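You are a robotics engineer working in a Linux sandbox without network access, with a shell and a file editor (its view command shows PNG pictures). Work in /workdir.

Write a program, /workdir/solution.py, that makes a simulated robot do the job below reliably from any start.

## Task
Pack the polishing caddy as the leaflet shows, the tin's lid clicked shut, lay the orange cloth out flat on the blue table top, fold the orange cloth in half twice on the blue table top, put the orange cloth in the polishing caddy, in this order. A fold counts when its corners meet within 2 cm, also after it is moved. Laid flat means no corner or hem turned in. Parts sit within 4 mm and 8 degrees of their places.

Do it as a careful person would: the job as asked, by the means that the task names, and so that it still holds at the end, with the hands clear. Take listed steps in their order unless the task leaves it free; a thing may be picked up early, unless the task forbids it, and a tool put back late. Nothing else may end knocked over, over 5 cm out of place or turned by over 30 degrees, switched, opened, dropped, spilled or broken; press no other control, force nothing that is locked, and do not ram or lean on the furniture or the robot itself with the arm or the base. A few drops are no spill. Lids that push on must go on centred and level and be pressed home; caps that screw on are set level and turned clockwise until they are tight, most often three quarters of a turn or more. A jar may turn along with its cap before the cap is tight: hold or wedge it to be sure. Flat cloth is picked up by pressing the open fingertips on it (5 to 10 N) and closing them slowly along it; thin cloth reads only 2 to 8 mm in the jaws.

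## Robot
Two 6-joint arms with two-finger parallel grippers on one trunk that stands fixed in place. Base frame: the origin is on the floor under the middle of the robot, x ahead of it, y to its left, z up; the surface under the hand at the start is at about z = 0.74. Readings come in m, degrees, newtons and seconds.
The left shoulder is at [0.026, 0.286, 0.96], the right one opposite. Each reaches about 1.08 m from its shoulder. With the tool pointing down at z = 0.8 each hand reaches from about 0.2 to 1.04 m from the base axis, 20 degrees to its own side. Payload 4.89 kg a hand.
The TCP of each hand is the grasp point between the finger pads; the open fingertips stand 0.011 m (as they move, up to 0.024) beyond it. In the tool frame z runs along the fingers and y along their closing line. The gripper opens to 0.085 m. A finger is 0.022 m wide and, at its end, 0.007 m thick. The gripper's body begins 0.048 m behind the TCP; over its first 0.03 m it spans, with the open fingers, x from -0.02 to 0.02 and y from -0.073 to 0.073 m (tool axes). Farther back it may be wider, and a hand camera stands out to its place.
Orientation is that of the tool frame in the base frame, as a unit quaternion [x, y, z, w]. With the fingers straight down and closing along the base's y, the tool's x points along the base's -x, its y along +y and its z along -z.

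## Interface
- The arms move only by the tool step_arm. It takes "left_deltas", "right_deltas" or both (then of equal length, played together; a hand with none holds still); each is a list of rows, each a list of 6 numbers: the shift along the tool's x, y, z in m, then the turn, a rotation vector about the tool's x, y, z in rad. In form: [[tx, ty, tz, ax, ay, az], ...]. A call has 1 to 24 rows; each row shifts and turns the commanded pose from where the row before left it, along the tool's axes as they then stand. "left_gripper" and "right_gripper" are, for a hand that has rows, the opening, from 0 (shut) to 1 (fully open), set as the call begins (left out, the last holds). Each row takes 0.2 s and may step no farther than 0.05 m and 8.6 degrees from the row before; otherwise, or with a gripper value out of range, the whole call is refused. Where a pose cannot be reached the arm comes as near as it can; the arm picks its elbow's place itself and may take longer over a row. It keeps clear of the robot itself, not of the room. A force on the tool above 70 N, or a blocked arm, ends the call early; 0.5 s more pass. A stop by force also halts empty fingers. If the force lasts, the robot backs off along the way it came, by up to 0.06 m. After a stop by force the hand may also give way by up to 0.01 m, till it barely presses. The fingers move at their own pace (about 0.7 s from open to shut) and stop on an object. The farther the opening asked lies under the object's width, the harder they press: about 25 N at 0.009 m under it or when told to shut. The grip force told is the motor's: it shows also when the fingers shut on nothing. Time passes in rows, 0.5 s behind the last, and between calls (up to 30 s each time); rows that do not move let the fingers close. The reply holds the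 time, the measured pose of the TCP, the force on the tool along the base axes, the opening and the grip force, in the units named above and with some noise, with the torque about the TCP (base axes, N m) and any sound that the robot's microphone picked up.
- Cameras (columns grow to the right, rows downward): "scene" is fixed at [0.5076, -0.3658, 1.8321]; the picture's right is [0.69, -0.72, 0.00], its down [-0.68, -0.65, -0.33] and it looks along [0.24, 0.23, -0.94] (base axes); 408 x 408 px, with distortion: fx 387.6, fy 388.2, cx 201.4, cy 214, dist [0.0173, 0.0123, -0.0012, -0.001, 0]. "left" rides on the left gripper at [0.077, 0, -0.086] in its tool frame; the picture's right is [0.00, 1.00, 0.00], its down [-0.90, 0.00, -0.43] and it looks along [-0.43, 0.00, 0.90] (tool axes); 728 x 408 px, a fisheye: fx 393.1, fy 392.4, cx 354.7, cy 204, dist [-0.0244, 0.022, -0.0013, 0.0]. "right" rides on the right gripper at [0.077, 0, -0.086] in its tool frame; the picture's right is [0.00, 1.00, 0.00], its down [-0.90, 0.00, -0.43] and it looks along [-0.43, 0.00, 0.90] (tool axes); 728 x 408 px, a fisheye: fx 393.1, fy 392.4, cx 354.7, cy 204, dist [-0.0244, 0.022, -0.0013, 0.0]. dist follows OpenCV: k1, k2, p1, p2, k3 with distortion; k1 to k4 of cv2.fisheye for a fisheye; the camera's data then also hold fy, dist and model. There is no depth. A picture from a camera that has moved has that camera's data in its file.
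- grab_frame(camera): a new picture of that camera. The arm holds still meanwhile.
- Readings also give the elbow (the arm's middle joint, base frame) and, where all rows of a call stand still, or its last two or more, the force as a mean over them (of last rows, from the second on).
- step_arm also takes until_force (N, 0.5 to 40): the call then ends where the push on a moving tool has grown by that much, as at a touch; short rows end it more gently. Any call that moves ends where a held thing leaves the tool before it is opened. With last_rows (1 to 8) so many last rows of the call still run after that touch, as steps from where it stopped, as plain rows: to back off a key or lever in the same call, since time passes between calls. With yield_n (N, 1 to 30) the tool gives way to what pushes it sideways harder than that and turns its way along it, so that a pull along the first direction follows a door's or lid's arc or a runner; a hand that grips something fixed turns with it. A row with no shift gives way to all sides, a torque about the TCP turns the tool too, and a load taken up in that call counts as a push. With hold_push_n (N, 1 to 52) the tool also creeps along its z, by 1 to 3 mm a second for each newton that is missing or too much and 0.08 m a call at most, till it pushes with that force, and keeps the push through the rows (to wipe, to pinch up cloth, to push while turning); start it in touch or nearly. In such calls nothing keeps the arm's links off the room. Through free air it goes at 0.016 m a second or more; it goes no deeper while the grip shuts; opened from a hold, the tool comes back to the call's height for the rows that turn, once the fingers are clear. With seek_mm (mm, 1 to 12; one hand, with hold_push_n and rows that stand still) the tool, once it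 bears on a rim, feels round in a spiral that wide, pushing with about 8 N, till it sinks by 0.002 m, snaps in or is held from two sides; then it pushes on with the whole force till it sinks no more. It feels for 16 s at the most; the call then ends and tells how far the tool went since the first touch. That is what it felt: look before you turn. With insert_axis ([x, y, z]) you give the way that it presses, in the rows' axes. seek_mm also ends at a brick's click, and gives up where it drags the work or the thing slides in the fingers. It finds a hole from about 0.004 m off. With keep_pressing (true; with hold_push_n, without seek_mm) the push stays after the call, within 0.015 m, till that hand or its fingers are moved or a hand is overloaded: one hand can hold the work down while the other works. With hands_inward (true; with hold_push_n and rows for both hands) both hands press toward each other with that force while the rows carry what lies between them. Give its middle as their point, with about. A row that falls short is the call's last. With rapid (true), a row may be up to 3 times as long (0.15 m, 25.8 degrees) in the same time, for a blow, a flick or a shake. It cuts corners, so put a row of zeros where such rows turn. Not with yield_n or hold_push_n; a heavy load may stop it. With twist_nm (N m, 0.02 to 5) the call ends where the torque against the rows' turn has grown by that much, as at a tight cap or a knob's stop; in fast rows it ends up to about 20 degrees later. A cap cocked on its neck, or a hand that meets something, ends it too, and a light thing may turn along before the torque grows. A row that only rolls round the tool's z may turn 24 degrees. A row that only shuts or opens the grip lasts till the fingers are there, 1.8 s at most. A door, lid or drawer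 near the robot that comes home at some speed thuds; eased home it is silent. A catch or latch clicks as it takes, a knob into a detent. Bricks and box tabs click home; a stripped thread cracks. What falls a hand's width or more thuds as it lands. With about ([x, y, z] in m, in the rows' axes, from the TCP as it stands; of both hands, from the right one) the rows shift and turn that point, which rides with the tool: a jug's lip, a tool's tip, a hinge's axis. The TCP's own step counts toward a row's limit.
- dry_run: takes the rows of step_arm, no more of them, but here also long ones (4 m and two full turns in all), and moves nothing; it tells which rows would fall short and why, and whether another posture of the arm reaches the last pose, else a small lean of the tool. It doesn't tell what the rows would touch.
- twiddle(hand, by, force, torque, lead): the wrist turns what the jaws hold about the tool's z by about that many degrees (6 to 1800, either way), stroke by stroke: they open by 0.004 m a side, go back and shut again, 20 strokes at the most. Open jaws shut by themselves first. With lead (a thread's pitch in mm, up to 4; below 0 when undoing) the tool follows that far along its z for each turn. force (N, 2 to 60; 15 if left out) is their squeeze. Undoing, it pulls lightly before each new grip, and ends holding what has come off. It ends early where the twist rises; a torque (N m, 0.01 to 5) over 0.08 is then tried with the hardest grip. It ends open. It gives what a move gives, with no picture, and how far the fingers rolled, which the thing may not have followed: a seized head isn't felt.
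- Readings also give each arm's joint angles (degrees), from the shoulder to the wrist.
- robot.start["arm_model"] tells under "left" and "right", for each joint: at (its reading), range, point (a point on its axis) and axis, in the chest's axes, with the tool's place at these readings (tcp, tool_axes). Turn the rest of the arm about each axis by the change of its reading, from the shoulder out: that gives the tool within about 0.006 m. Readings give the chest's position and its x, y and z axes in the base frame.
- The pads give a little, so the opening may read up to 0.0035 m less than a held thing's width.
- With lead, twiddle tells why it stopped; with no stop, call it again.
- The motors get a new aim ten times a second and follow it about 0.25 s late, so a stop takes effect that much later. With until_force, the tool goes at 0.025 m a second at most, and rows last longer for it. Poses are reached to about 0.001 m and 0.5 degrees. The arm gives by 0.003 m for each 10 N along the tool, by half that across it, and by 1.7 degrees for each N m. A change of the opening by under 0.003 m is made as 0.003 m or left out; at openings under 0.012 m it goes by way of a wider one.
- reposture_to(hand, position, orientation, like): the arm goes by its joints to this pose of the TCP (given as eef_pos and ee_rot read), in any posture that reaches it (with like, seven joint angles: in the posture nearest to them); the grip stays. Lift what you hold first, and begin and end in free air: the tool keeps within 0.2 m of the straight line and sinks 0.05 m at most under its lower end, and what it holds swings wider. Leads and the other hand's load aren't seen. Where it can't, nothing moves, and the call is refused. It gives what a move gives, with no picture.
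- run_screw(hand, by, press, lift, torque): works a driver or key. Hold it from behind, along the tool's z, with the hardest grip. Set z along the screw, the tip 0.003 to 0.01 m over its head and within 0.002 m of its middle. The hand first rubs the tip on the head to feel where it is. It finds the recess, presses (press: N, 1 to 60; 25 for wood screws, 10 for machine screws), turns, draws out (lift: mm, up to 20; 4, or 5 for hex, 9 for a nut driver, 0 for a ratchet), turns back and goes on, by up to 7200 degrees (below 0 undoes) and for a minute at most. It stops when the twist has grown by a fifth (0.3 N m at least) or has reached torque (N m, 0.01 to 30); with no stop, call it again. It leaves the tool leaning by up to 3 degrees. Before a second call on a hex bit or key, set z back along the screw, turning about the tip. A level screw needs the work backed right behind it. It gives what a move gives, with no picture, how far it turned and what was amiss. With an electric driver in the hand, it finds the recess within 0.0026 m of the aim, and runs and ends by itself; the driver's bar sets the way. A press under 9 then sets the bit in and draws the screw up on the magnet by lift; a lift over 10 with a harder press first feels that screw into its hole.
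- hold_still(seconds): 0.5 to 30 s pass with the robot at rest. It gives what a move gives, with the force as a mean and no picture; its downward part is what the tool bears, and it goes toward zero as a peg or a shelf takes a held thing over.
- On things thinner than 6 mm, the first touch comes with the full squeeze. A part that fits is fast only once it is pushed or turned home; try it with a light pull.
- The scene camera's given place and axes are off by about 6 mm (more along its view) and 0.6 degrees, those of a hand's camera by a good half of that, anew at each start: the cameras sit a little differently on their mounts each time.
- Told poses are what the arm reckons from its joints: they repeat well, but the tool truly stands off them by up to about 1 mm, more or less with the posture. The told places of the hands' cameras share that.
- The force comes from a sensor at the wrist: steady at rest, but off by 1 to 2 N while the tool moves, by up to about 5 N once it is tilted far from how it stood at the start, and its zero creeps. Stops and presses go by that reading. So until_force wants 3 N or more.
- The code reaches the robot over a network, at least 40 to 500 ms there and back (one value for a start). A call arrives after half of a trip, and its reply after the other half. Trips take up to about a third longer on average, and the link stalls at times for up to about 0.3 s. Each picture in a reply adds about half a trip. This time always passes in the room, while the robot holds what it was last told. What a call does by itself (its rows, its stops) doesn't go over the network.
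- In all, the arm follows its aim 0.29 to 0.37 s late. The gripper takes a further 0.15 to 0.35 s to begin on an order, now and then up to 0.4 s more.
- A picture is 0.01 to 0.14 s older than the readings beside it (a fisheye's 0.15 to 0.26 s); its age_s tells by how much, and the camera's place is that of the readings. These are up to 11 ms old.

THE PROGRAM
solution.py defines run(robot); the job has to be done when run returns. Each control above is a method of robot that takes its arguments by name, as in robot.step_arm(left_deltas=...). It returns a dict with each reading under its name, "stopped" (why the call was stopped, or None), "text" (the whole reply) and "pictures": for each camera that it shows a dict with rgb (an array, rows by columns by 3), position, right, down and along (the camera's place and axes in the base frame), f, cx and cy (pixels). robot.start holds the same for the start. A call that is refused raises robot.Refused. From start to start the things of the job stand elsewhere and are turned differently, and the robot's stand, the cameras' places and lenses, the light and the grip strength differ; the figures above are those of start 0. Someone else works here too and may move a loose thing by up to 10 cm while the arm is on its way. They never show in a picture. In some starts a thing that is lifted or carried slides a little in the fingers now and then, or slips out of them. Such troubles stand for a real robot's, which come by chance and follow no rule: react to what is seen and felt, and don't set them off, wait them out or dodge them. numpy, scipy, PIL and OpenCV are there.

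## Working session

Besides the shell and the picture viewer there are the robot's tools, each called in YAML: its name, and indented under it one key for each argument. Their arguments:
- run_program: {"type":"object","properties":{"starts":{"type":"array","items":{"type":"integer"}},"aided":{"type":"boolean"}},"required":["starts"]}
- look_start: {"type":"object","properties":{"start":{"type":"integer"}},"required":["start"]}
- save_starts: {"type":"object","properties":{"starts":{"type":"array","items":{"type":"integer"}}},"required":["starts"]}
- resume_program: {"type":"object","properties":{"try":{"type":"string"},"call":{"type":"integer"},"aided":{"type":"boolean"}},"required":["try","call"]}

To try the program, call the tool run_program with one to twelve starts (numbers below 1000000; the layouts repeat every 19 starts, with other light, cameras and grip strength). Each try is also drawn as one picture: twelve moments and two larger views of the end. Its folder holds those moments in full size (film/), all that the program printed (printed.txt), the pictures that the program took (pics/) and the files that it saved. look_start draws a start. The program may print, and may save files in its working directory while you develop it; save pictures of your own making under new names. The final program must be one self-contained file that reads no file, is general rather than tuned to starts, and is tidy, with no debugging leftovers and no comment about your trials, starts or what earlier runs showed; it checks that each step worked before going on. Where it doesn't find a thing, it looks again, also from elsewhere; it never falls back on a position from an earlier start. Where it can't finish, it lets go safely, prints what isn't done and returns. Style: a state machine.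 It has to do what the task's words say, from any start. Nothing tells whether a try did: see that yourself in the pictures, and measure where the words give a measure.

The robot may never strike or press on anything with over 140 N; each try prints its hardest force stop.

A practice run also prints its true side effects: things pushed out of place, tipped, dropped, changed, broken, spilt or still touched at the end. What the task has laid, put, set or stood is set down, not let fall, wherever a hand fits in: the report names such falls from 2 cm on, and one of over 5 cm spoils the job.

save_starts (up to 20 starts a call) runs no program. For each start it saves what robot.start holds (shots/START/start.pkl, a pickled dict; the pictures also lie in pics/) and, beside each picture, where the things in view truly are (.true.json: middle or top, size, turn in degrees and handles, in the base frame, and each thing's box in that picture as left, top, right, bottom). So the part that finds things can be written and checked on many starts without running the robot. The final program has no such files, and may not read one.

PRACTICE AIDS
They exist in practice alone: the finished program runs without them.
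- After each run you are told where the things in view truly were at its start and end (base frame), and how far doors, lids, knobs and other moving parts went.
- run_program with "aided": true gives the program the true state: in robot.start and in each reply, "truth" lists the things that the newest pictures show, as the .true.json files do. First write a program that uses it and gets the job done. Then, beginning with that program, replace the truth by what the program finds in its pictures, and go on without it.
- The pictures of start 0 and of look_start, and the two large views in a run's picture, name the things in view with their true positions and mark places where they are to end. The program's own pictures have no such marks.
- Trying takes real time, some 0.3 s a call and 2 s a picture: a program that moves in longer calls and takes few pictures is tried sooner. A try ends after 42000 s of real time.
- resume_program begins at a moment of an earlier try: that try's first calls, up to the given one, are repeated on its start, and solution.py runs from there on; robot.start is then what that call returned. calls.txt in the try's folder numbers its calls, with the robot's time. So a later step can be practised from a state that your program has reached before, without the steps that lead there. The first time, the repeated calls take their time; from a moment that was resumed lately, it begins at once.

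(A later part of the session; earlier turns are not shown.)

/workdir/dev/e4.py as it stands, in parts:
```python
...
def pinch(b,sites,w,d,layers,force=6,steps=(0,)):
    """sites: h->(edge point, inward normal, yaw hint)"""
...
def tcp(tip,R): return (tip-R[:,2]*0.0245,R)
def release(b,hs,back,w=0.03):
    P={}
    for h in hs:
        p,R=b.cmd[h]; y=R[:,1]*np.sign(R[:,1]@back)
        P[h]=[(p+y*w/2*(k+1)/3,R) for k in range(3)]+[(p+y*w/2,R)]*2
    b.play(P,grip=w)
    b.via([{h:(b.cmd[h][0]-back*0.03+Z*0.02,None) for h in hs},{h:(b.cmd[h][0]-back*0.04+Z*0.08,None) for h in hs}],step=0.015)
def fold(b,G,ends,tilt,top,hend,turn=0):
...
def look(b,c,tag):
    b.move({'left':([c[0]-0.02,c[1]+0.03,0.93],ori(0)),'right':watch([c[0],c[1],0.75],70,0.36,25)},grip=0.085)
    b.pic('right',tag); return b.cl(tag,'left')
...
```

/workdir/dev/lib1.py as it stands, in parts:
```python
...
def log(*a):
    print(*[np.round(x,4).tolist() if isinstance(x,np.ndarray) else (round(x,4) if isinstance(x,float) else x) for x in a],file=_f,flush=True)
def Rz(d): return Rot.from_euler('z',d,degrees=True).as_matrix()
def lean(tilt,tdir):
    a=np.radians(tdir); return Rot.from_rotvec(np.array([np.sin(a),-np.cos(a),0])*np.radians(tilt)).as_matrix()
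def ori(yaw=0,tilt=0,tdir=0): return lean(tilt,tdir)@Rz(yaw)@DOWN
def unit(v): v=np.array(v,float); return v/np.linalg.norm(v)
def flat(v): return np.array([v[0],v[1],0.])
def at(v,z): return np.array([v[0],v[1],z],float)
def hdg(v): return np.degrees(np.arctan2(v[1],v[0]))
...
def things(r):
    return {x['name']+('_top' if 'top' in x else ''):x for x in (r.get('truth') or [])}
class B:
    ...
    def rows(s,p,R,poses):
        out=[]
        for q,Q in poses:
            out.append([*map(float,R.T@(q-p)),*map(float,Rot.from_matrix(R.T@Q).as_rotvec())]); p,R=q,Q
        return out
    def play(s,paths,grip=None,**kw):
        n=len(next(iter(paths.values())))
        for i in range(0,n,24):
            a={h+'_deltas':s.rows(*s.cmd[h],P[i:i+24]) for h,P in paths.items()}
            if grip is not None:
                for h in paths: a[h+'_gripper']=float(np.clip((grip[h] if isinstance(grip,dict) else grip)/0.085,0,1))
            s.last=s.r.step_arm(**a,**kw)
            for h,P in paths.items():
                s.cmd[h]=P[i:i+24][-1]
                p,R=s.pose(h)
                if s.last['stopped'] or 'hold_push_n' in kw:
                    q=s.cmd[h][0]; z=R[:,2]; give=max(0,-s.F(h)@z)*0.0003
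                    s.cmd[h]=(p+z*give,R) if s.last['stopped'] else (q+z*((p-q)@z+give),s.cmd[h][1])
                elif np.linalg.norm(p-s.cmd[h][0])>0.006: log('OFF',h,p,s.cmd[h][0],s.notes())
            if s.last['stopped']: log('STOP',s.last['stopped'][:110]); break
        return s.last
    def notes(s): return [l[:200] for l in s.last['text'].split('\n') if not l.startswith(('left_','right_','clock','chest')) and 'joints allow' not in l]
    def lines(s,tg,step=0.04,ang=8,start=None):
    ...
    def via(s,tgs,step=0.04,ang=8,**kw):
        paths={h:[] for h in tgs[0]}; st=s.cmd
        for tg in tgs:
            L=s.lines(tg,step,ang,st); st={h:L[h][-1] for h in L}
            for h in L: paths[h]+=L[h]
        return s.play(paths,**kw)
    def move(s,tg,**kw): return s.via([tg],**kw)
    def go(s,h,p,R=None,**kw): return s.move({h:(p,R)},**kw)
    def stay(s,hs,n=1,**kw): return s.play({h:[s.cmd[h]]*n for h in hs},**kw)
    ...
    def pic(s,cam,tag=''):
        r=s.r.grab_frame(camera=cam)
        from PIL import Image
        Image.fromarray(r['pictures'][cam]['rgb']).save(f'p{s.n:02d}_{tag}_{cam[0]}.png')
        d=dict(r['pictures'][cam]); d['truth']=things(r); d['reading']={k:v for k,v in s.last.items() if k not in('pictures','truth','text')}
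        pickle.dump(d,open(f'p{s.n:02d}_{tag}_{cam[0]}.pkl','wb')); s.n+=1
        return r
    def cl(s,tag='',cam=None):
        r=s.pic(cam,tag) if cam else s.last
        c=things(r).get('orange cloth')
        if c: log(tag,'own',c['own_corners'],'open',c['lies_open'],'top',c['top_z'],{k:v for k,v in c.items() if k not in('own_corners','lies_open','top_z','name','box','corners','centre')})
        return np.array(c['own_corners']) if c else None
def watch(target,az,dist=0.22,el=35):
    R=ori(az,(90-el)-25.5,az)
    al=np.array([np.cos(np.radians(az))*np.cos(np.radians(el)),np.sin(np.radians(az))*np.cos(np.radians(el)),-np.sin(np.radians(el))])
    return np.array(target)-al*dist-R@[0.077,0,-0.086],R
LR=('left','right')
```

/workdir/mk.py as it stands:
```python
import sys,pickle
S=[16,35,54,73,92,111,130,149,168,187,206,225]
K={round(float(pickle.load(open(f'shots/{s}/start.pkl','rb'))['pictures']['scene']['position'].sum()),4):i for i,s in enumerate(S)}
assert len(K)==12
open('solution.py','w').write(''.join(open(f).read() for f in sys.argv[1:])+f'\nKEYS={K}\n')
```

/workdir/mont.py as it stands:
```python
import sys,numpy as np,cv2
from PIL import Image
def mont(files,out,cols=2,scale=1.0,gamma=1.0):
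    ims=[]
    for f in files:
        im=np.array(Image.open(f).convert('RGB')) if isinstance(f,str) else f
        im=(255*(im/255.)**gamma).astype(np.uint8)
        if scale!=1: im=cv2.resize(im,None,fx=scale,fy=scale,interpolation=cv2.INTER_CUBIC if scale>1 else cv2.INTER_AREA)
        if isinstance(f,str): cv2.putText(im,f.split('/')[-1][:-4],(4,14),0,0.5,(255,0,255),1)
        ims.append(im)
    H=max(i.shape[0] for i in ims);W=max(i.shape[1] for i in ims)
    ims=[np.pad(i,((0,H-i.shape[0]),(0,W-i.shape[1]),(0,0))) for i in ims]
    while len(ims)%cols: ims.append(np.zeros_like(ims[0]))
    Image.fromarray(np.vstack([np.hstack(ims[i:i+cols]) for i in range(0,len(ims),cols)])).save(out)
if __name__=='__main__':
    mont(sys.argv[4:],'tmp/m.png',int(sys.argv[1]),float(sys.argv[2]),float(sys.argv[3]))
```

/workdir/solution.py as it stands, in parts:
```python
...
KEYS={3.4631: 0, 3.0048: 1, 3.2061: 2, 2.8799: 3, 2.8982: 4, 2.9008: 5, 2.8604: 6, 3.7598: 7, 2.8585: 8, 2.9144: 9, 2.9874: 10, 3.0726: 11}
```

```bash
cd /workdir
python3 - <<'E'
from mont import *
import glob
ims=[]
for s in (35,111,168):
    d=f'runs/007_start{s}/'
    for t in ('flat_r','fold1_r','fold1_l','fold2_r','fold2_l'):
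        im=np.array(Image.open(glob.glob(d+f'p*{t}.png')[0]).convert('RGB'))
        ims.append(im[:300,130:560][::-1,::-1])
mont(ims,'tmp/m.png',5,0.92)
E
grep -E '^(laid own|flat|shut1|over1|fold1|shut2|over2|fold2)' runs/007_start111/log.txt | cut -c1-150
```

```text
laid own [[0.542, -0.146, 0.747], [0.827, -0.148, 0.744], [0.828, 0.169, 0.741], [0.541, 0.161, 0.746]] open 0.97 top 0.76 {}
flat own [[0.515, -0.149, 0.741], [0.827, -0.148, 0.741], [0.828, 0.169, 0.741], [0.517, 0.165, 0.741]] open 1.0 top 0.751 {}
shut1 own [[0.529, -0.148, 0.741], [0.816, -0.145, 0.741], [0.816, 0.168, 0.741], [0.533, 0.169, 0.741]] open 0.95 top 0.755 {}
over1 t 47.6 l [0.5491, 0.1541, 0.7722] F [0.4, 0.5, 0.8] w 0.0023 gf 30.8
over1 t 47.6 r [0.5449, -0.1323, 0.7716] F [1.0, -1.4, -0.5] w 0.0023 gf 30.8
over1 own [[0.529, -0.148, 0.741], [0.557, -0.146, 0.751], [0.561, 0.169, 0.751], [0.533, 0.169, 0.741]] open 0.48 top 0.765 {}
fold1 own [[0.527, -0.148, 0.741], [0.55, -0.143, 0.764], [0.54, 0.168, 0.763], [0.53, 0.168, 0.741]] open 0.51 top 0.764 {}
shut2 own [[0.528, -0.135, 0.742], [0.55, -0.127, 0.774], [0.534, 0.153, 0.762], [0.524, 0.153, 0.741]] open 0.49 top 0.774 {}
over2 t 70.6 l [0.5545, 0.1406, 0.7766] F [0.2, -0.1, 0.8] w 0.0048 gf 30.6
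over2 own [[0.524, 0.126, 0.757], [0.545, 0.145, 0.782], [0.527, 0.156, 0.753], [0.523, 0.154, 0.741]] open 0.26 top 0.782 {}
fold2 own [[0.522, 0.142, 0.761], [0.53, 0.168, 0.747], [0.524, 0.156, 0.742], [0.523, 0.154, 0.741]] open 0.26 top 0.777 {}
```

View /workdir/tmp/m.png

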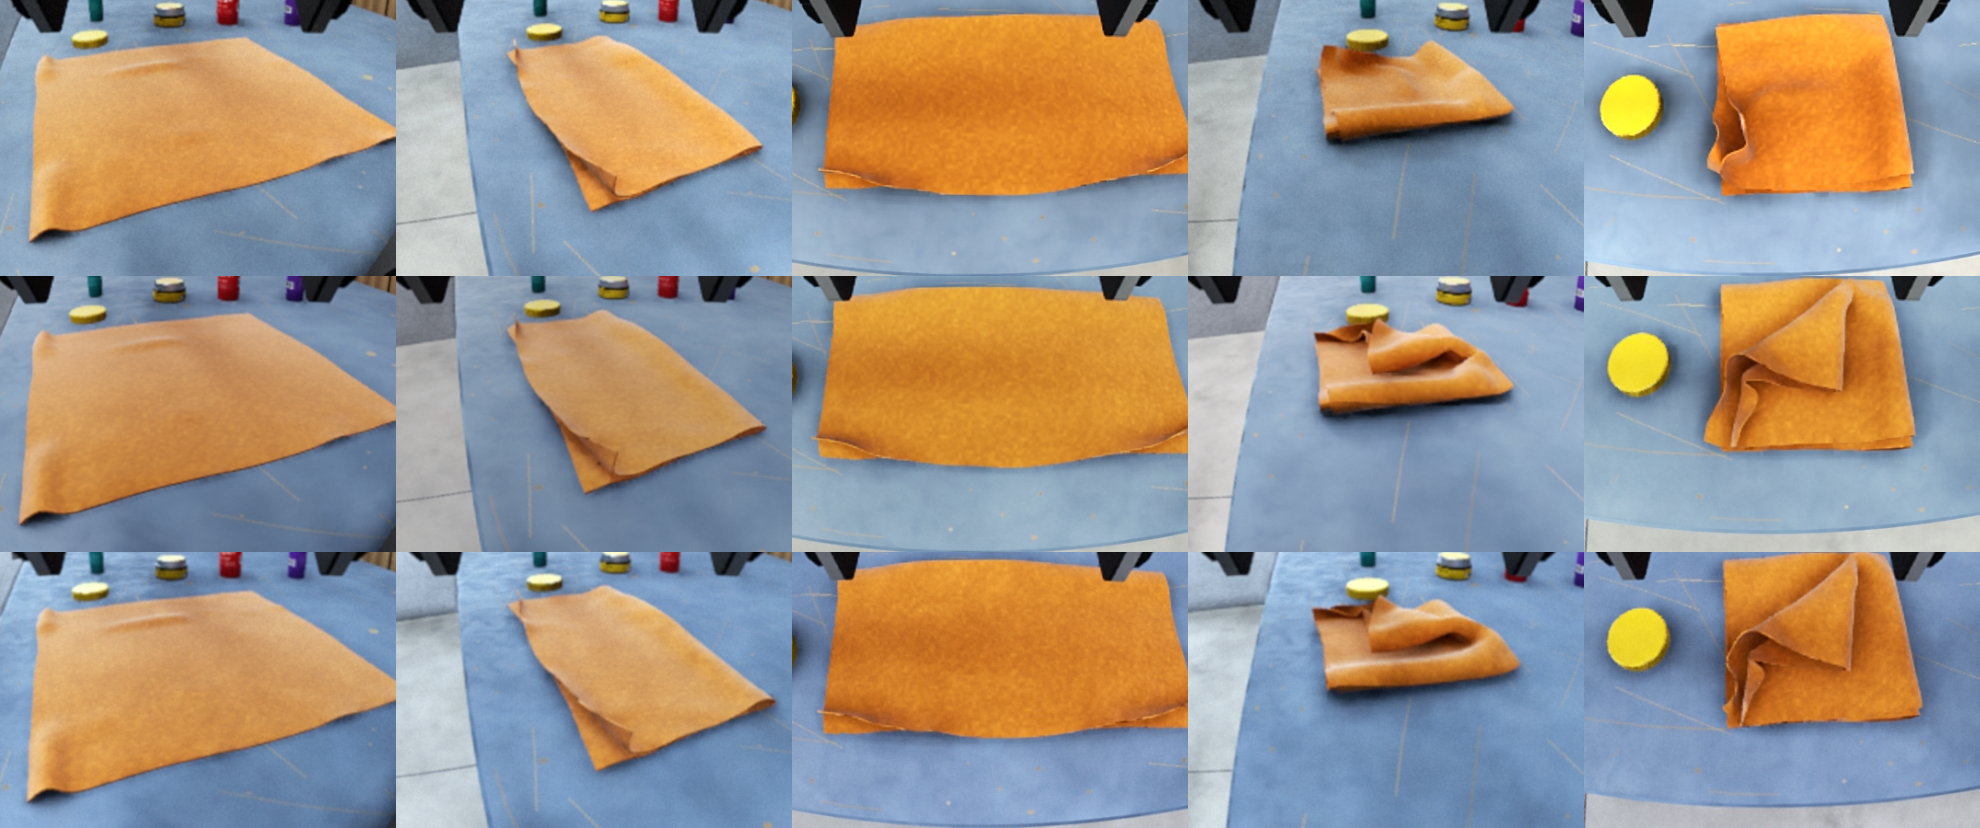

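```bash
cd /workdir
python3 - <<'E'
s=open('dev/lib1.py').read()
s=s.replace("""                if s.last['stopped'] or 'hold_push_n' in kw:""","""                if 'out of reach' in s.last['text']: s.cmd[h]=(p,R); log('SHORT',h,p,[x[:150] for x in s.notes()])
                elif s.last['stopped'] or 'hold_push_n' in kw:""")
s=s.replace("log('OFF',h,p,s.cmd[h][0],s.notes())","log('OFF',h,p,s.cmd[h][0]); s.cmd[h]=(p,R)")
open('dev/lib1.py','w').write(s)
e=open('dev/e4.py').read()
open('dev/cl4.py','w').write(e[:e.index('VAR=')].replace("70,0.36,25)","90,0.36,25)"))
E
cat > dev/e5.py <<'E'
def lay_flat(b,T,front,y0,off=0.015):
    C=np.array(T['orange cloth']['own_corners'])
    A,D=C[0],C[3]; u=unit(flat(D-A)); v=unit(flat(C[1]-A)); d=0.032
    G=pinch(b,{'right':(A+u*off,v,0),'left':(D-u*off,v,-180)},0.04,d,1)
    mid=(G['left'][0]+G['right'][0])/2; turn=90-hdg(u); L=0.308-d
    def pose(c,a,tl=0): return {h:tcp(c+Rz(a)@flat(G[h][0]-mid),lean(tl,0)@Rz(a)@G[h][1]) for h in LR}
    xe=front+0.04+d; hang=np.array([xe+L+0.03,y0,TAB+L+0.03]); c1=at(mid+v*0.08,TAB+0.30)
    b.via([pose(mid+Z*0.04,0),pose(c1,0)]+[pose(c1+(hang-c1)*t,turn*t,28*t) for t in np.linspace(0,1,13)[1:]],step=0.03); b.st(LR,'hang')
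    b.via([pose(np.array([xe+0.03*h/L+h*h/L,y0,TAB+0.008+h]),turn,28) for h in np.linspace(L,0,18)],step=0.035)
    release(b,LR,np.array([1.,0,0]))
    return look(b,[front+0.2,y0],'flat')
def lay(b,G,mid,end,m,L,tilt,turn=0,drag=0.04,h0=0.012):
    def pose(c,tl): return {h:tcp(c+Rz(turn)@flat(G[h][0]-mid),lean(tl,hdg(m))@Rz(turn)@G[h][1]) for h in G}
    b.via([pose(end+m*(L+drag+0.02)+Z*(L+0.035),0)],step=0.02)
    b.stay(list(G),3)
    b.via([pose(end+m*(L+drag)+Z*(L+0.004),0)]+[pose(end+m*(drag*(h/L)**3+h*h/L)+Z*(h0+h*(1-h0/L)),tilt*(1-h/L)) for h in np.linspace(L,0,14)[1:]],step=0.02)
def gaps(tag,C): log(tag,*[np.round((C[i]-C[j])*1000).astype(int).tolist() for i,j in(((1,0),(2,3)) if tag[-1]=='1' else ((1,0),(2,3),(0,3),(1,2)))])
def press(b,pts,wipe=None):
    hs=list(pts)
    b.via([{h:tcp(at(p,TAB+0.06),b.cmd[h][1]) for h,p in pts.items()},{h:tcp(at(p,TAB+0.006),b.cmd[h][1]) for h,p in pts.items()}],grip=0.004,step=0.02)
    if wipe is not None: b.move({h:(b.cmd[h][0]+wipe-Z*0.002,None) for h in hs},step=0.006)
    b.stay(hs,10,hold_push_n=12)
    b.move({h:(b.cmd[h][0]+Z*0.06,None) for h in hs},step=0.02)
VAR=[('S',w1,ins,f2,st) for (w1,ins) in((0.05,0.015),(0.07,0.015),(0.05,0.045),(0.07,0.045)) for f2,st in((7,(0,)),(10,(0.07,0.055,0.04,0.025,0)))]+[('E',0.015),('E',0.04),('E',0.06),('E',0.075)]
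def run(robot):
    b=B(robot); k=KEYS[round(float(robot.start['pictures']['scene']['position'].sum()),4)]
    V=VAR[k]; log(k,V); T=things(robot.start); front=T['blue table top_top']['top'][0]-0.39; y0=0.01
    C=lay_flat(b,T,front,y0,0.015 if V[0]=='S' and k%2 else 0.05)
    if np.linalg.norm(C[1]-C[2])<0.27 or np.linalg.norm(C[0]-C[2])<0.39: return
    e=unit(flat(C[2]-C[1])); n=unit(flat(C[0]-C[1]+C[3]-C[2])); d=0.032
    b.move({'right':([front+0.25,y0-0.2,0.9],ori(-90)),'left':([front+0.25,y0+0.15,0.9],ori(-90))})
    if V[0]=='E':
        o=V[1]
        G=pinch(b,{'right':(C[1]+e*o,n,90),'left':(C[2]-e*o,n,-90)},0.04,d,1); C=b.cl('shut1')
        fold(b,G,{'right':C[0]+e*o-n*(d-0.008),'left':C[3]-e*o-n*(d-0.008)},20,0.10,0.012); b.st(LR,'over1')
        release(b,LR,-n); gaps('gap1',b.cl('x'))
        b.last=robot.hold_still(seconds=10); C=b.cl('x'); gaps('gapwait1',C)
        P={'right':C[0]+e*o-n*0.04,'left':C[3]-e*o-n*0.04}
        b.move({'right':(b.cmd['right'][0],ori(90)),'left':(b.cmd['left'][0],ori(-90))})
        press(b,P,n*0.028); C=b.cl('x'); gaps('gapiron1',C)
        look(b,[front+0.11,y0],'fold1')
        for h,p in(('right',[0.58,-0.2,0.85]),('left',[0.66,0.2,0.85])): b.go(h,p,ori(0))
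        for gap,tl,yl,yr in((0.12,0,180,0),(0.15,0,180,0),(0.10,15,180,0),(0.10,25,180,0)):
            tg={'left':tcp(np.array([0.55+gap,0,0.80]),ori(-179,tl,180)),'right':tcp(np.array([0.55,0,0.80]),ori(0,tl,0))}
            L=b.lines(tg,1,30); log('DRY',gap,tl,robot.dry_run(**{h+'_deltas':b.rows(*b.cmd[h],L[h]) for h in LR})['text'][:170])
        return
    _,w1,ins,f2,st=V
    G=pinch(b,{'right':((C[0]+C[1])/2+e*ins,n,90 if ins>0.03 else -90),'left':((C[2]+C[3])/2-e*ins,n,-90)},w1,w1/2,0.5,force=7); b.cl('shut1')
    mid=(G['left'][0]+G['right'][0])/2; L=0.156-w1/2
    b.via([{h:tcp(G[h][0]+Z*(L+0.035),G[h][1]) for h in LR}],step=0.02); b.st(LR,'up1'); b.cl('up1','scene')
    lay(b,G,mid,np.array([front+0.09,y0,TAB]),-n,L,30); b.st(LR,'over1'); b.cl('over1')
    release(b,LR,-n)
    C=look(b,[front+0.13,y0],'fold1'); gaps('gap1',C)
    if max(np.linalg.norm(C[0]-C[1]),np.linalg.norm(C[2]-C[3]))>0.06: return
    e=unit(flat(C[3]+C[2]-C[1]-C[0])); far=np.cross(e,Z); p=C.mean(0)-far*0.07; w=0.085
    b.move({'right':([front+0.15,y0-0.05,0.93],ori(0)),'left':watch(p+Z*0.05,-90,0.45,25)})
    G=pinch(b,{'right':(p,e,0)},w,w/2,0.5,force=f2,steps=st); b.cl('shut2','left'); L=0.156-w/2; tip,R=G['right']
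    b.go('right',*tcp(tip+Z*(L+0.035),R),step=0.02); b.st(['right'],'up2'); b.cl('up2','left'); b.pic('right','up2')
    lay(b,G,tip,at(tip,TAB)-e*0.08,e,L,30,h0=0.015); b.st(['right'],'over2'); b.cl('over2')
    release(b,['right'],e)
    C=look(b,[front+0.13,y0-0.03],'fold2'); gaps('gap2',C)
E
python3 mk.py dev/lib1.py dev/cl4.py dev/e5.py; cat > sum.sh <<'E'
#!/bin/bash
R=$(ls runs | tail -1 | cut -c1-3); for f in $(ls runs/${R}_start*/log.txt | sort -t t -k3 -n); do echo "$(head -1 $f) | $(grep -E '^(hang|over.|up.|in) t' $f | sed -E 's/^(\w+) t [0-9.]+ (.) .* w ([0-9.]+) gf ([0-9.]+).*/\1\2 \3/' | tr '\n' ';') $(grep -E '^(flat|fold1|fold2|end) own' $f | sed -E 's/ own .*open//; s/ \{\}//' | tr '\n' ';')"; grep -E '^(gap|STOP|OFF|SHORT)' $f | head -7 | cut -c1-150 | tr '\n' ' '; echo; done
E
chmod +x sum.sh
```

```text
(no output)
```

run_program:
  starts: [16,35,54,73,92,111,130,149,168,187,206,225]
  aided: true

```text
start 16: the program ran to its end; ended at 103 s after 44 calls; force stops 0; side effects: none; picture: runs/008_start16/film.png
truly, at the start (base frame, m): polishing caddy middle [0.789, -0.351, 0.755], turned 21.0 degrees; wax tin middle [0.74, 0.288, 0.757], turned -71.0 degrees; polish bottle middle [0.84, 0.263, 0.788], turned -67.0 degrees; tire shine bottle middle [0.956, 0.225, 0.783], turned 150.0 degrees; glass cleaner bottle middle [0.62, 0.373, 0.778], turned 99.0 degrees; wax tin lid middle [0.595, 0.231, 0.746], turned -145.0 degrees; orange cloth middle [0.658, 0.021, 0.743], its own corners [[0.52, 0.133, 0.741], [0.546, -0.173, 0.747], [0.639, 0.113, 0.742], [0.827, 0.153, 0.741]], 64% lying open; blue table top top [0.86, -0.02, 0.74], turned -90.0 degrees; polishing caddy top [0.801, -0.383, 0.744], turned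 21.0 degrees
truly, at the end (base frame, m): polishing caddy middle [0.789, -0.351, 0.755], turned 21.0 degrees; wax tin middle [0.74, 0.288, 0.757], turned -71.0 degrees; polish bottle middle [0.84, 0.263, 0.788], turned -67.0 degrees; tire shine bottle middle [0.956, 0.225, 0.783], turned 150.0 degrees; glass cleaner bottle middle [0.62, 0.373, 0.778], turned 99.0 degrees; wax tin lid middle [0.595, 0.231, 0.746], turned -145.0 degrees; orange cloth middle [0.629, -0.027, 0.749], its own corners [[0.698, 0.035, 0.742], [0.698, 0.023, 0.741], [0.709, 0.055, 0.741], [0.693, 0.069, 0.741]], 29% lying open; blue table top top [0.86, -0.02, 0.74], turned -90.0 degrees; polishing caddy top [0.801, -0.383, 0.744], turned 21.0 degrees

start 35: the program ran to its end; ended at 115 s after 49 calls; force stops 0; side effects: none; picture: runs/008_start35/film.png
truly, at the start (base frame, m): polishing caddy middle [0.789, -0.351, 0.755], turned 21.0 degrees; wax tin middle [0.74, 0.288, 0.757], turned -71.0 degrees; polish bottle middle [0.84, 0.263, 0.788], turned -67.0 degrees; tire shine bottle middle [0.956, 0.225, 0.783], turned 150.0 degrees; glass cleaner bottle middle [0.62, 0.373, 0.778], turned 99.0 degrees; wax tin lid middle [0.595, 0.231, 0.746], turned -145.0 degrees; orange cloth middle [0.658, 0.021, 0.743], its own corners [[0.52, 0.133, 0.741], [0.546, -0.173, 0.747], [0.639, 0.113, 0.742], [0.827, 0.153, 0.741]], 64% lying open; blue table top top [0.86, -0.02, 0.74], turned -90.0 degrees; polishing caddy top [0.801, -0.383, 0.744], turned 21.0 degrees
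truly, at the end (base frame, m): polishing caddy middle [0.789, -0.351, 0.755], turned 21.0 degrees; wax tin middle [0.74, 0.288, 0.757], turned -71.0 degrees; polish bottle middle [0.84, 0.263, 0.788], turned -67.0 degrees; tire shine bottle middle [0.956, 0.225, 0.783], turned 150.0 degrees; glass cleaner bottle middle [0.62, 0.373, 0.778], turned 99.0 degrees; wax tin lid middle [0.595, 0.231, 0.746], turned -145.0 degrees; orange cloth middle [0.629, -0.03, 0.749], its own corners [[0.708, 0.031, 0.741], [0.705, 0.019, 0.741], [0.711, 0.048, 0.741], [0.69, 0.064, 0.743]], 28% lying open; blue table top top [0.86, -0.02, 0.74], turned -90.0 degrees; polishing caddy top [0.801, -0.383, 0.744], turned 21.0 degrees

start 54: the program ran to its end; ended at 98 s after 44 calls; force stops 0; side effects: none; picture: runs/008_start54/film.png
truly, at the start (base frame, m): polishing caddy middle [0.788, -0.352, 0.755], turned 21.0 degrees; wax tin middle [0.74, 0.288, 0.757], turned -71.0 degrees; polish bottle middle [0.84, 0.262, 0.788], turned -67.0 degrees; tire shine bottle middle [0.957, 0.225, 0.783], turned 150.0 degrees; glass cleaner bottle middle [0.621, 0.373, 0.778], turned 99.0 degrees; wax tin lid middle [0.595, 0.231, 0.746], turned -145.0 degrees; orange cloth middle [0.658, 0.02, 0.743], its own corners [[0.52, 0.133, 0.741], [0.546, -0.174, 0.747], [0.639, 0.113, 0.742], [0.828, 0.153, 0.741]], 64% lying open; blue table top top [0.86, -0.02, 0.74], turned -90.0 degrees; polishing caddy top [0.801, -0.383, 0.744], turned 21.0 degrees
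truly, at the end (base frame, m): polishing caddy middle [0.788, -0.352, 0.755], turned 21.0 degrees; wax tin middle [0.74, 0.288, 0.757], turned -71.0 degrees; polish bottle middle [0.84, 0.262, 0.788], turned -67.0 degrees; tire shine bottle middle [0.957, 0.225, 0.783], turned 150.0 degrees; glass cleaner bottle middle [0.621, 0.373, 0.778], turned 99.0 degrees; wax tin lid middle [0.595, 0.231, 0.746], turned -145.0 degrees; orange cloth middle [0.61, -0.025, 0.746], its own corners [[0.693, 0.036, 0.742], [0.686, 0.033, 0.741], [0.678, 0.064, 0.741], [0.664, 0.071, 0.741]], 29% lying open; blue table top top [0.86, -0.02, 0.74], turned -90.0 degrees; polishing caddy top [0.801, -0.383, 0.744], turned 21.0 degrees

start 73: the program ran to its end; ended at 96 s after 49 calls; force stops 0; side effects: none; picture: runs/008_start73/film.png
truly, at the start (base frame, m): polishing caddy middle [0.788, -0.352, 0.755], turned 21.0 degrees; wax tin middle [0.74, 0.288, 0.757], turned -71.0 degrees; polish bottle middle [0.84, 0.262, 0.788], turned -67.0 degrees; tire shine bottle middle [0.957, 0.225, 0.783], turned 150.0 degrees; glass cleaner bottle middle [0.621, 0.373, 0.778], turned 99.0 degrees; wax tin lid middle [0.595, 0.231, 0.746], turned -145.0 degrees; orange cloth middle [0.658, 0.02, 0.743], its own corners [[0.52, 0.133, 0.741], [0.546, -0.174, 0.747], [0.639, 0.113, 0.742], [0.828, 0.153, 0.741]], 64% lying open; blue table top top [0.86, -0.02, 0.74], turned -90.0 degrees; polishing caddy top [0.801, -0.383, 0.744], turned 21.0 degrees
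truly, at the end (base frame, m): polishing caddy middle [0.788, -0.352, 0.755], turned 21.0 degrees; wax tin middle [0.74, 0.288, 0.757], turned -71.0 degrees; polish bottle middle [0.84, 0.262, 0.788], turned -67.0 degrees; tire shine bottle middle [0.957, 0.225, 0.783], turned 150.0 degrees; glass cleaner bottle middle [0.621, 0.373, 0.778], turned 99.0 degrees; wax tin lid middle [0.595, 0.231, 0.746], turned -145.0 degrees; orange cloth middle [0.613, -0.031, 0.751], its own corners [[0.691, 0.037, 0.741], [0.686, 0.014, 0.741], [0.679, 0.055, 0.743], [0.692, 0.044, 0.75]], 25% lying open; blue table top top [0.86, -0.02, 0.74], turned -90.0 degrees; polishing caddy top [0.801, -0.383, 0.744], turned 21.0 degrees

start 92: the program crashed; ended at 41 s after 15 calls; force stops 0; side effects: none; picture: runs/008_start92/film.png
truly, at the start (base frame, m): polishing caddy middle [0.789, -0.351, 0.755], turned 21.0 degrees; wax tin middle [0.74, 0.288, 0.757], turned -71.0 degrees; polish bottle middle [0.84, 0.263, 0.788], turned -67.0 degrees; tire shine bottle middle [0.956, 0.225, 0.783], turned 150.0 degrees; glass cleaner bottle middle [0.62, 0.373, 0.778], turned 99.0 degrees; wax tin lid middle [0.595, 0.231, 0.746], turned -145.0 degrees; orange cloth middle [0.658, 0.021, 0.743], its own corners [[0.52, 0.133, 0.741], [0.546, -0.173, 0.747], [0.639, 0.113, 0.742], [0.827, 0.153, 0.741]], 64% lying open; blue table top top [0.86, -0.02, 0.74], turned -90.0 degrees; polishing caddy top [0.801, -0.383, 0.744], turned 21.0 degrees
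truly, at the end (base frame, m): polishing caddy middle [0.789, -0.351, 0.755], turned 21.0 degrees; wax tin middle [0.74, 0.288, 0.757], turned -71.0 degrees; polish bottle middle [0.84, 0.263, 0.788], turned -67.0 degrees; tire shine bottle middle [0.956, 0.225, 0.783], turned 150.0 degrees; glass cleaner bottle middle [0.62, 0.373, 0.778], turned 99.0 degrees; wax tin lid middle [0.595, 0.231, 0.746], turned -145.0 degrees; orange cloth middle [0.669, 0.012, 0.741], its own corners [[0.517, -0.142, 0.741], [0.824, -0.148, 0.741], [0.822, 0.168, 0.741], [0.507, 0.154, 0.741]], 96% lying open; blue table top top [0.86, -0.02, 0.74], turned -90.0 degrees; polishing caddy top [0.801, -0.383, 0.744], turned 21.0 degrees; caddy leaflet middle [1.102, -0.24, 0.873], turned -102.0 degrees
Traceback (most recent call last):
  File "solution.py", line 174, in run
    G=pinch(b,{'right':((C[0]+C[1])/2+e*ins,n,90 if ins>0.03 else -90),'left':((C[2]+C[3])/2-e*ins,n,-90)},w1,w1/2,0.5,force=7); b.cl('shut1')
  File "solution.py", line 99, in pinch
    b.via([{h:(p+Z*0.09,R) for h,(p,R) in P.items()},{h:(p+Z*0.006,R) for h,(p,R) in P.items()}],grip=w)
    ~~~~~^^^^^^^^^^^^^^^^^^^^^^^^^^^^^^^^^^^^^^^^^^^^^^^^^^^^^^^^^^^^^^^^^^^^^^^^^^^^^^^^^^^^^^^^^^^^^^^
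  File "solution.py", line 68, in via
    return s.play(paths,**kw)
           ~~~~~~^^^^^^^^^^^^
  File "solution.py", line 40, in play
    s.last=s.r.step_arm(**a,**kw)
           ~~~~~~~~~~~~^^^^^^^^^^
Refused: row 1 steps farther than a row can; nothing moved

start 111: the program crashed; ended at 39 s after 16 calls; force stops 0; side effects: none; picture: runs/008_start111/film.png
truly, at the start (base frame, m): polishing caddy middle [0.789, -0.351, 0.755], turned 21.0 degrees; wax tin middle [0.74, 0.288, 0.757], turned -71.0 degrees; polish bottle middle [0.84, 0.263, 0.788], turned -67.0 degrees; tire shine bottle middle [0.956, 0.225, 0.783], turned 150.0 degrees; glass cleaner bottle middle [0.62, 0.373, 0.778], turned 99.0 degrees; wax tin lid middle [0.595, 0.231, 0.746], turned -145.0 degrees; orange cloth middle [0.658, 0.021, 0.743], its own corners [[0.52, 0.133, 0.741], [0.546, -0.173, 0.747], [0.639, 0.113, 0.742], [0.827, 0.153, 0.741]], 64% lying open; blue table top top [0.86, -0.02, 0.74], turned -90.0 degrees; polishing caddy top [0.801, -0.383, 0.744], turned 21.0 degrees
truly, at the end (base frame, m): polishing caddy middle [0.789, -0.351, 0.755], turned 21.0 degrees; wax tin middle [0.74, 0.288, 0.757], turned -71.0 degrees; polish bottle middle [0.84, 0.263, 0.788], turned -67.0 degrees; tire shine bottle middle [0.956, 0.225, 0.783], turned 150.0 degrees; glass cleaner bottle middle [0.62, 0.373, 0.778], turned 99.0 degrees; wax tin lid middle [0.595, 0.231, 0.746], turned -145.0 degrees; orange cloth middle [0.672, 0.013, 0.741], its own corners [[0.516, -0.149, 0.741], [0.827, -0.148, 0.745], [0.828, 0.168, 0.741], [0.517, 0.165, 0.741]], 100% lying open; blue table top top [0.86, -0.02, 0.74], turned -90.0 degrees; polishing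 caddy top [0.801, -0.383, 0.744], turned 21.0 degrees; caddy leaflet middle [1.102, -0.24, 0.873], turned -102.0 degrees
Traceback (most recent call last):
  File "solution.py", line 174, in run
    G=pinch(b,{'right':((C[0]+C[1])/2+e*ins,n,90 if ins>0.03 else -90),'left':((C[2]+C[3])/2-e*ins,n,-90)},w1,w1/2,0.5,force=7); b.cl('shut1')
  File "solution.py", line 99, in pinch
    b.via([{h:(p+Z*0.09,R) for h,(p,R) in P.items()},{h:(p+Z*0.006,R) for h,(p,R) in P.items()}],grip=w)
    ~~~~~^^^^^^^^^^^^^^^^^^^^^^^^^^^^^^^^^^^^^^^^^^^^^^^^^^^^^^^^^^^^^^^^^^^^^^^^^^^^^^^^^^^^^^^^^^^^^^^
  File "solution.py", line 68, in via
    return s.play(paths,**kw)
           ~~~~~~^^^^^^^^^^^^
  File "solution.py", line 40, in play
    s.last=s.r.step_arm(**a,**kw)
           ~~~~~~~~~~~~^^^^^^^^^^
Refused: row 1 steps farther than a row can; nothing moved

start 130: the program crashed; ended at 42 s after 15 calls; force stops 0; side effects: none; picture: runs/008_start130/film.png
truly, at the start (base frame, m): polishing caddy middle [0.788, -0.352, 0.755], turned 21.0 degrees; wax tin middle [0.74, 0.288, 0.757], turned -71.0 degrees; polish bottle middle [0.84, 0.262, 0.788], turned -67.0 degrees; tire shine bottle middle [0.957, 0.225, 0.783], turned 150.0 degrees; glass cleaner bottle middle [0.621, 0.373, 0.778], turned 99.0 degrees; wax tin lid middle [0.595, 0.231, 0.746], turned -145.0 degrees; orange cloth middle [0.658, 0.02, 0.743], its own corners [[0.52, 0.133, 0.741], [0.546, -0.174, 0.747], [0.639, 0.113, 0.742], [0.828, 0.153, 0.741]], 64% lying open; blue table top top [0.86, -0.02, 0.74], turned -90.0 degrees; polishing caddy top [0.801, -0.383, 0.744], turned 21.0 degrees
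truly, at the end (base frame, m): polishing caddy middle [0.788, -0.352, 0.755], turned 21.0 degrees; wax tin middle [0.74, 0.288, 0.757], turned -71.0 degrees; polish bottle middle [0.84, 0.262, 0.788], turned -67.0 degrees; tire shine bottle middle [0.957, 0.225, 0.783], turned 150.0 degrees; glass cleaner bottle middle [0.621, 0.373, 0.778], turned 99.0 degrees; wax tin lid middle [0.595, 0.231, 0.746], turned -145.0 degrees; orange cloth middle [0.668, 0.013, 0.741], its own corners [[0.516, -0.142, 0.741], [0.824, -0.145, 0.741], [0.819, 0.172, 0.744], [0.504, 0.154, 0.741]], 97% lying open; blue table top top [0.86, -0.02, 0.74], turned -90.0 degrees; polishing caddy top [0.801, -0.383, 0.744], turned 21.0 degrees; caddy leaflet middle [1.102, -0.241, 0.873], turned -102.0 degrees
Traceback (most recent call last):
  File "solution.py", line 174, in run
    G=pinch(b,{'right':((C[0]+C[1])/2+e*ins,n,90 if ins>0.03 else -90),'left':((C[2]+C[3])/2-e*ins,n,-90)},w1,w1/2,0.5,force=7); b.cl('shut1')
  File "solution.py", line 99, in pinch
    b.via([{h:(p+Z*0.09,R) for h,(p,R) in P.items()},{h:(p+Z*0.006,R) for h,(p,R) in P.items()}],grip=w)
    ~~~~~^^^^^^^^^^^^^^^^^^^^^^^^^^^^^^^^^^^^^^^^^^^^^^^^^^^^^^^^^^^^^^^^^^^^^^^^^^^^^^^^^^^^^^^^^^^^^^^
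  File "solution.py", line 68, in via
    return s.play(paths,**kw)
           ~~~~~~^^^^^^^^^^^^
  File "solution.py", line 40, in play
    s.last=s.r.step_arm(**a,**kw)
           ~~~~~~~~~~~~^^^^^^^^^^
Refused: row 1 steps farther than a row can; nothing moved

start 149: the program crashed; ended at 39 s after 16 calls; force stops 0; side effects: none; picture: runs/008_start149/film.png
truly, at the start (base frame, m): polishing caddy middle [0.788, -0.352, 0.755], turned 21.0 degrees; wax tin middle [0.74, 0.288, 0.757], turned -71.0 degrees; polish bottle middle [0.84, 0.262, 0.788], turned -67.0 degrees; tire shine bottle middle [0.957, 0.225, 0.783], turned 150.0 degrees; glass cleaner bottle middle [0.621, 0.373, 0.778], turned 99.0 degrees; wax tin lid middle [0.595, 0.231, 0.746], turned -145.0 degrees; orange cloth middle [0.658, 0.02, 0.743], its own corners [[0.52, 0.133, 0.741], [0.546, -0.174, 0.747], [0.639, 0.113, 0.742], [0.828, 0.153, 0.741]], 64% lying open; blue table top top [0.86, -0.02, 0.74], turned -90.0 degrees; polishing caddy top [0.801, -0.383, 0.744], turned 21.0 degrees
truly, at the end (base frame, m): polishing caddy middle [0.788, -0.352, 0.755], turned 21.0 degrees; wax tin middle [0.74, 0.288, 0.757], turned -71.0 degrees; polish bottle middle [0.84, 0.262, 0.788], turned -67.0 degrees; tire shine bottle middle [0.957, 0.225, 0.783], turned 150.0 degrees; glass cleaner bottle middle [0.621, 0.373, 0.778], turned 99.0 degrees; wax tin lid middle [0.595, 0.231, 0.746], turned -145.0 degrees; orange cloth middle [0.672, 0.013, 0.741], its own corners [[0.515, -0.148, 0.741], [0.827, -0.148, 0.741], [0.828, 0.168, 0.741], [0.518, 0.166, 0.741]], 100% lying open; blue table top top [0.86, -0.02, 0.74], turned -90.0 degrees; polishing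 caddy top [0.801, -0.383, 0.744], turned 21.0 degrees; caddy leaflet middle [1.102, -0.241, 0.873], turned -102.0 degrees
Traceback (most recent call last):
  File "solution.py", line 174, in run
    G=pinch(b,{'right':((C[0]+C[1])/2+e*ins,n,90 if ins>0.03 else -90),'left':((C[2]+C[3])/2-e*ins,n,-90)},w1,w1/2,0.5,force=7); b.cl('shut1')
  File "solution.py", line 99, in pinch
    b.via([{h:(p+Z*0.09,R) for h,(p,R) in P.items()},{h:(p+Z*0.006,R) for h,(p,R) in P.items()}],grip=w)
    ~~~~~^^^^^^^^^^^^^^^^^^^^^^^^^^^^^^^^^^^^^^^^^^^^^^^^^^^^^^^^^^^^^^^^^^^^^^^^^^^^^^^^^^^^^^^^^^^^^^^
  File "solution.py", line 68, in via
    return s.play(paths,**kw)
           ~~~~~~^^^^^^^^^^^^
  File "solution.py", line 40, in play
    s.last=s.r.step_arm(**a,**kw)
           ~~~~~~~~~~~~^^^^^^^^^^
Refused: row 1 steps farther than a row can; nothing moved

start 168: the program crashed; ended at 42 s after 15 calls; force stops 0; side effects: none; picture: runs/008_start168/film.png
truly, at the start (base frame, m): polishing caddy middle [0.788, -0.352, 0.755], turned 21.0 degrees; wax tin middle [0.74, 0.288, 0.757], turned -71.0 degrees; polish bottle middle [0.84, 0.262, 0.788], turned -67.0 degrees; tire shine bottle middle [0.957, 0.225, 0.783], turned 150.0 degrees; glass cleaner bottle middle [0.621, 0.373, 0.778], turned 99.0 degrees; wax tin lid middle [0.595, 0.231, 0.746], turned -145.0 degrees; orange cloth middle [0.658, 0.02, 0.743], its own corners [[0.52, 0.133, 0.741], [0.546, -0.174, 0.747], [0.639, 0.113, 0.742], [0.828, 0.153, 0.741]], 64% lying open; blue table top top [0.86, -0.02, 0.74], turned -90.0 degrees; polishing caddy top [0.801, -0.383, 0.744], turned 21.0 degrees
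truly, at the end (base frame, m): polishing caddy middle [0.788, -0.352, 0.755], turned 21.0 degrees; wax tin middle [0.74, 0.288, 0.757], turned -71.0 degrees; polish bottle middle [0.84, 0.262, 0.788], turned -67.0 degrees; tire shine bottle middle [0.957, 0.225, 0.783], turned 150.0 degrees; glass cleaner bottle middle [0.621, 0.373, 0.778], turned 99.0 degrees; wax tin lid middle [0.595, 0.231, 0.746], turned -145.0 degrees; orange cloth middle [0.669, 0.012, 0.741], its own corners [[0.517, -0.142, 0.741], [0.823, -0.148, 0.746], [0.822, 0.169, 0.742], [0.507, 0.153, 0.741]], 97% lying open; blue table top top [0.86, -0.02, 0.74], turned -90.0 degrees; polishing caddy top [0.801, -0.383, 0.744], turned 21.0 degrees; caddy leaflet middle [1.102, -0.241, 0.873], turned -102.0 degrees
Traceback (most recent call last):
  File "solution.py", line 160, in run
    G=pinch(b,{'right':(C[1]+e*o,n,90),'left':(C[2]-e*o,n,-90)},0.04,d,1); C=b.cl('shut1')
  File "solution.py", line 99, in pinch
    b.via([{h:(p+Z*0.09,R) for h,(p,R) in P.items()},{h:(p+Z*0.006,R) for h,(p,R) in P.items()}],grip=w)
    ~~~~~^^^^^^^^^^^^^^^^^^^^^^^^^^^^^^^^^^^^^^^^^^^^^^^^^^^^^^^^^^^^^^^^^^^^^^^^^^^^^^^^^^^^^^^^^^^^^^^
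  File "solution.py", line 68, in via
    return s.play(paths,**kw)
           ~~~~~~^^^^^^^^^^^^
  File "solution.py", line 40, in play
    s.last=s.r.step_arm(**a,**kw)
           ~~~~~~~~~~~~^^^^^^^^^^
Refused: row 1 steps farther than a row can; nothing moved

start 187: the program crashed; ended at 39 s after 15 calls; force stops 0; side effects: none; picture: runs/008_start187/film.png
truly, at the start (base frame, m): polishing caddy middle [0.788, -0.352, 0.755], turned 21.0 degrees; wax tin middle [0.74, 0.288, 0.757], turned -71.0 degrees; polish bottle middle [0.84, 0.262, 0.788], turned -67.0 degrees; tire shine bottle middle [0.957, 0.225, 0.783], turned 150.0 degrees; glass cleaner bottle middle [0.621, 0.373, 0.778], turned 99.0 degrees; wax tin lid middle [0.595, 0.231, 0.746], turned -145.0 degrees; orange cloth middle [0.658, 0.02, 0.743], its own corners [[0.52, 0.133, 0.741], [0.546, -0.174, 0.747], [0.639, 0.113, 0.742], [0.828, 0.153, 0.741]], 64% lying open; blue table top top [0.86, -0.02, 0.74], turned -90.0 degrees; polishing caddy top [0.801, -0.383, 0.744], turned 21.0 degrees
truly, at the end (base frame, m): polishing caddy middle [0.788, -0.352, 0.755], turned 21.0 degrees; wax tin middle [0.74, 0.288, 0.757], turned -71.0 degrees; polish bottle middle [0.84, 0.262, 0.788], turned -67.0 degrees; tire shine bottle middle [0.957, 0.225, 0.783], turned 150.0 degrees; glass cleaner bottle middle [0.621, 0.373, 0.778], turned 99.0 degrees; wax tin lid middle [0.595, 0.231, 0.746], turned -145.0 degrees; orange cloth middle [0.669, 0.011, 0.741], its own corners [[0.516, -0.141, 0.741], [0.823, -0.149, 0.741], [0.824, 0.168, 0.741], [0.507, 0.153, 0.741]], 97% lying open; blue table top top [0.86, -0.02, 0.74], turned -90.0 degrees; polishing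 caddy top [0.801, -0.383, 0.744], turned 21.0 degrees; caddy leaflet middle [1.102, -0.241, 0.873], turned -102.0 degrees
Traceback (most recent call last):
  File "solution.py", line 160, in run
    G=pinch(b,{'right':(C[1]+e*o,n,90),'left':(C[2]-e*o,n,-90)},0.04,d,1); C=b.cl('shut1')
  File "solution.py", line 99, in pinch
    b.via([{h:(p+Z*0.09,R) for h,(p,R) in P.items()},{h:(p+Z*0.006,R) for h,(p,R) in P.items()}],grip=w)
    ~~~~~^^^^^^^^^^^^^^^^^^^^^^^^^^^^^^^^^^^^^^^^^^^^^^^^^^^^^^^^^^^^^^^^^^^^^^^^^^^^^^^^^^^^^^^^^^^^^^^
  File "solution.py", line 68, in via
    return s.play(paths,**kw)
           ~~~~~~^^^^^^^^^^^^
  File "solution.py", line 40, in play
    s.last=s.r.step_arm(**a,**kw)
           ~~~~~~~~~~~~^^^^^^^^^^
Refused: row 1 steps farther than a row can; nothing moved

start 206: the program crashed; ended at 43 s after 15 calls; force stops 0; side effects: none; picture: runs/008_start206/film.png
truly, at the start (base frame, m): polishing caddy middle [0.789, -0.351, 0.755], turned 21.0 degrees; wax tin middle [0.74, 0.288, 0.757], turned -71.0 degrees; polish bottle middle [0.84, 0.263, 0.788], turned -67.0 degrees; tire shine bottle middle [0.956, 0.225, 0.783], turned 150.0 degrees; glass cleaner bottle middle [0.62, 0.373, 0.778], turned 99.0 degrees; wax tin lid middle [0.595, 0.231, 0.746], turned -145.0 degrees; orange cloth middle [0.658, 0.021, 0.743], its own corners [[0.52, 0.133, 0.741], [0.546, -0.173, 0.747], [0.639, 0.113, 0.742], [0.827, 0.153, 0.741]], 64% lying open; blue table top top [0.86, -0.02, 0.74], turned -90.0 degrees; polishing caddy top [0.801, -0.383, 0.744], turned 21.0 degrees
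truly, at the end (base frame, m): polishing caddy middle [0.789, -0.351, 0.755], turned 21.0 degrees; wax tin middle [0.74, 0.288, 0.757], turned -71.0 degrees; polish bottle middle [0.84, 0.263, 0.788], turned -67.0 degrees; tire shine bottle middle [0.956, 0.225, 0.783], turned 150.0 degrees; glass cleaner bottle middle [0.62, 0.373, 0.778], turned 99.0 degrees; wax tin lid middle [0.595, 0.231, 0.746], turned -145.0 degrees; orange cloth middle [0.669, 0.012, 0.741], its own corners [[0.516, -0.142, 0.741], [0.824, -0.148, 0.741], [0.822, 0.169, 0.741], [0.507, 0.152, 0.741]], 97% lying open; blue table top top [0.86, -0.02, 0.74], turned -90.0 degrees; polishing caddy top [0.801, -0.383, 0.744], turned 21.0 degrees; caddy leaflet middle [1.102, -0.24, 0.873], turned -102.0 degrees
Traceback (most recent call last):
  File "solution.py", line 160, in run
    G=pinch(b,{'right':(C[1]+e*o,n,90),'left':(C[2]-e*o,n,-90)},0.04,d,1); C=b.cl('shut1')
  File "solution.py", line 99, in pinch
    b.via([{h:(p+Z*0.09,R) for h,(p,R) in P.items()},{h:(p+Z*0.006,R) for h,(p,R) in P.items()}],grip=w)
    ~~~~~^^^^^^^^^^^^^^^^^^^^^^^^^^^^^^^^^^^^^^^^^^^^^^^^^^^^^^^^^^^^^^^^^^^^^^^^^^^^^^^^^^^^^^^^^^^^^^^
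  File "solution.py", line 68, in via
    return s.play(paths,**kw)
           ~~~~~~^^^^^^^^^^^^
  File "solution.py", line 40, in play
    s.last=s.r.step_arm(**a,**kw)
           ~~~~~~~~~~~~^^^^^^^^^^
Refused: row 1 steps farther than a row can; nothing moved

start 225: the program crashed; ended at 36 s after 15 calls; force stops 0; side effects: none; picture: runs/008_start225/film.png
truly, at the start (base frame, m): polishing caddy middle [0.788, -0.352, 0.755], turned 21.0 degrees; wax tin middle [0.74, 0.288, 0.757], turned -71.0 degrees; polish bottle middle [0.84, 0.262, 0.788], turned -67.0 degrees; tire shine bottle middle [0.957, 0.225, 0.783], turned 150.0 degrees; glass cleaner bottle middle [0.621, 0.373, 0.778], turned 99.0 degrees; wax tin lid middle [0.595, 0.231, 0.746], turned -145.0 degrees; orange cloth middle [0.658, 0.02, 0.743], its own corners [[0.52, 0.133, 0.741], [0.546, -0.174, 0.747], [0.639, 0.113, 0.742], [0.828, 0.153, 0.741]], 64% lying open; blue table top top [0.86, -0.02, 0.74], turned -90.0 degrees; polishing caddy top [0.801, -0.383, 0.744], turned 21.0 degrees
truly, at the end (base frame, m): polishing caddy middle [0.788, -0.352, 0.755], turned 21.0 degrees; wax tin middle [0.74, 0.288, 0.757], turned -71.0 degrees; polish bottle middle [0.84, 0.262, 0.788], turned -67.0 degrees; tire shine bottle middle [0.957, 0.225, 0.783], turned 150.0 degrees; glass cleaner bottle middle [0.621, 0.373, 0.778], turned 99.0 degrees; wax tin lid middle [0.595, 0.231, 0.746], turned -145.0 degrees; orange cloth middle [0.667, 0.014, 0.742], its own corners [[0.517, -0.142, 0.741], [0.799, -0.114, 0.741], [0.817, 0.173, 0.744], [0.504, 0.153, 0.742]], 96% lying open; blue table top top [0.86, -0.02, 0.74], turned -90.0 degrees; polishing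 caddy top [0.801, -0.383, 0.744], turned 21.0 degrees; caddy leaflet middle [1.102, -0.241, 0.873], turned -102.0 degrees
Traceback (most recent call last):
  File "solution.py", line 160, in run
    G=pinch(b,{'right':(C[1]+e*o,n,90),'left':(C[2]-e*o,n,-90)},0.04,d,1); C=b.cl('shut1')
  File "solution.py", line 99, in pinch
    b.via([{h:(p+Z*0.09,R) for h,(p,R) in P.items()},{h:(p+Z*0.006,R) for h,(p,R) in P.items()}],grip=w)
    ~~~~~^^^^^^^^^^^^^^^^^^^^^^^^^^^^^^^^^^^^^^^^^^^^^^^^^^^^^^^^^^^^^^^^^^^^^^^^^^^^^^^^^^^^^^^^^^^^^^^
  File "solution.py", line 68, in via
    return s.play(paths,**kw)
           ~~~~~~^^^^^^^^^^^^
  File "solution.py", line 40, in play
    s.last=s.r.step_arm(**a,**kw)
           ~~~~~~~~~~~~^^^^^^^^^^
Refused: row 1 steps farther than a row can; nothing moved
```

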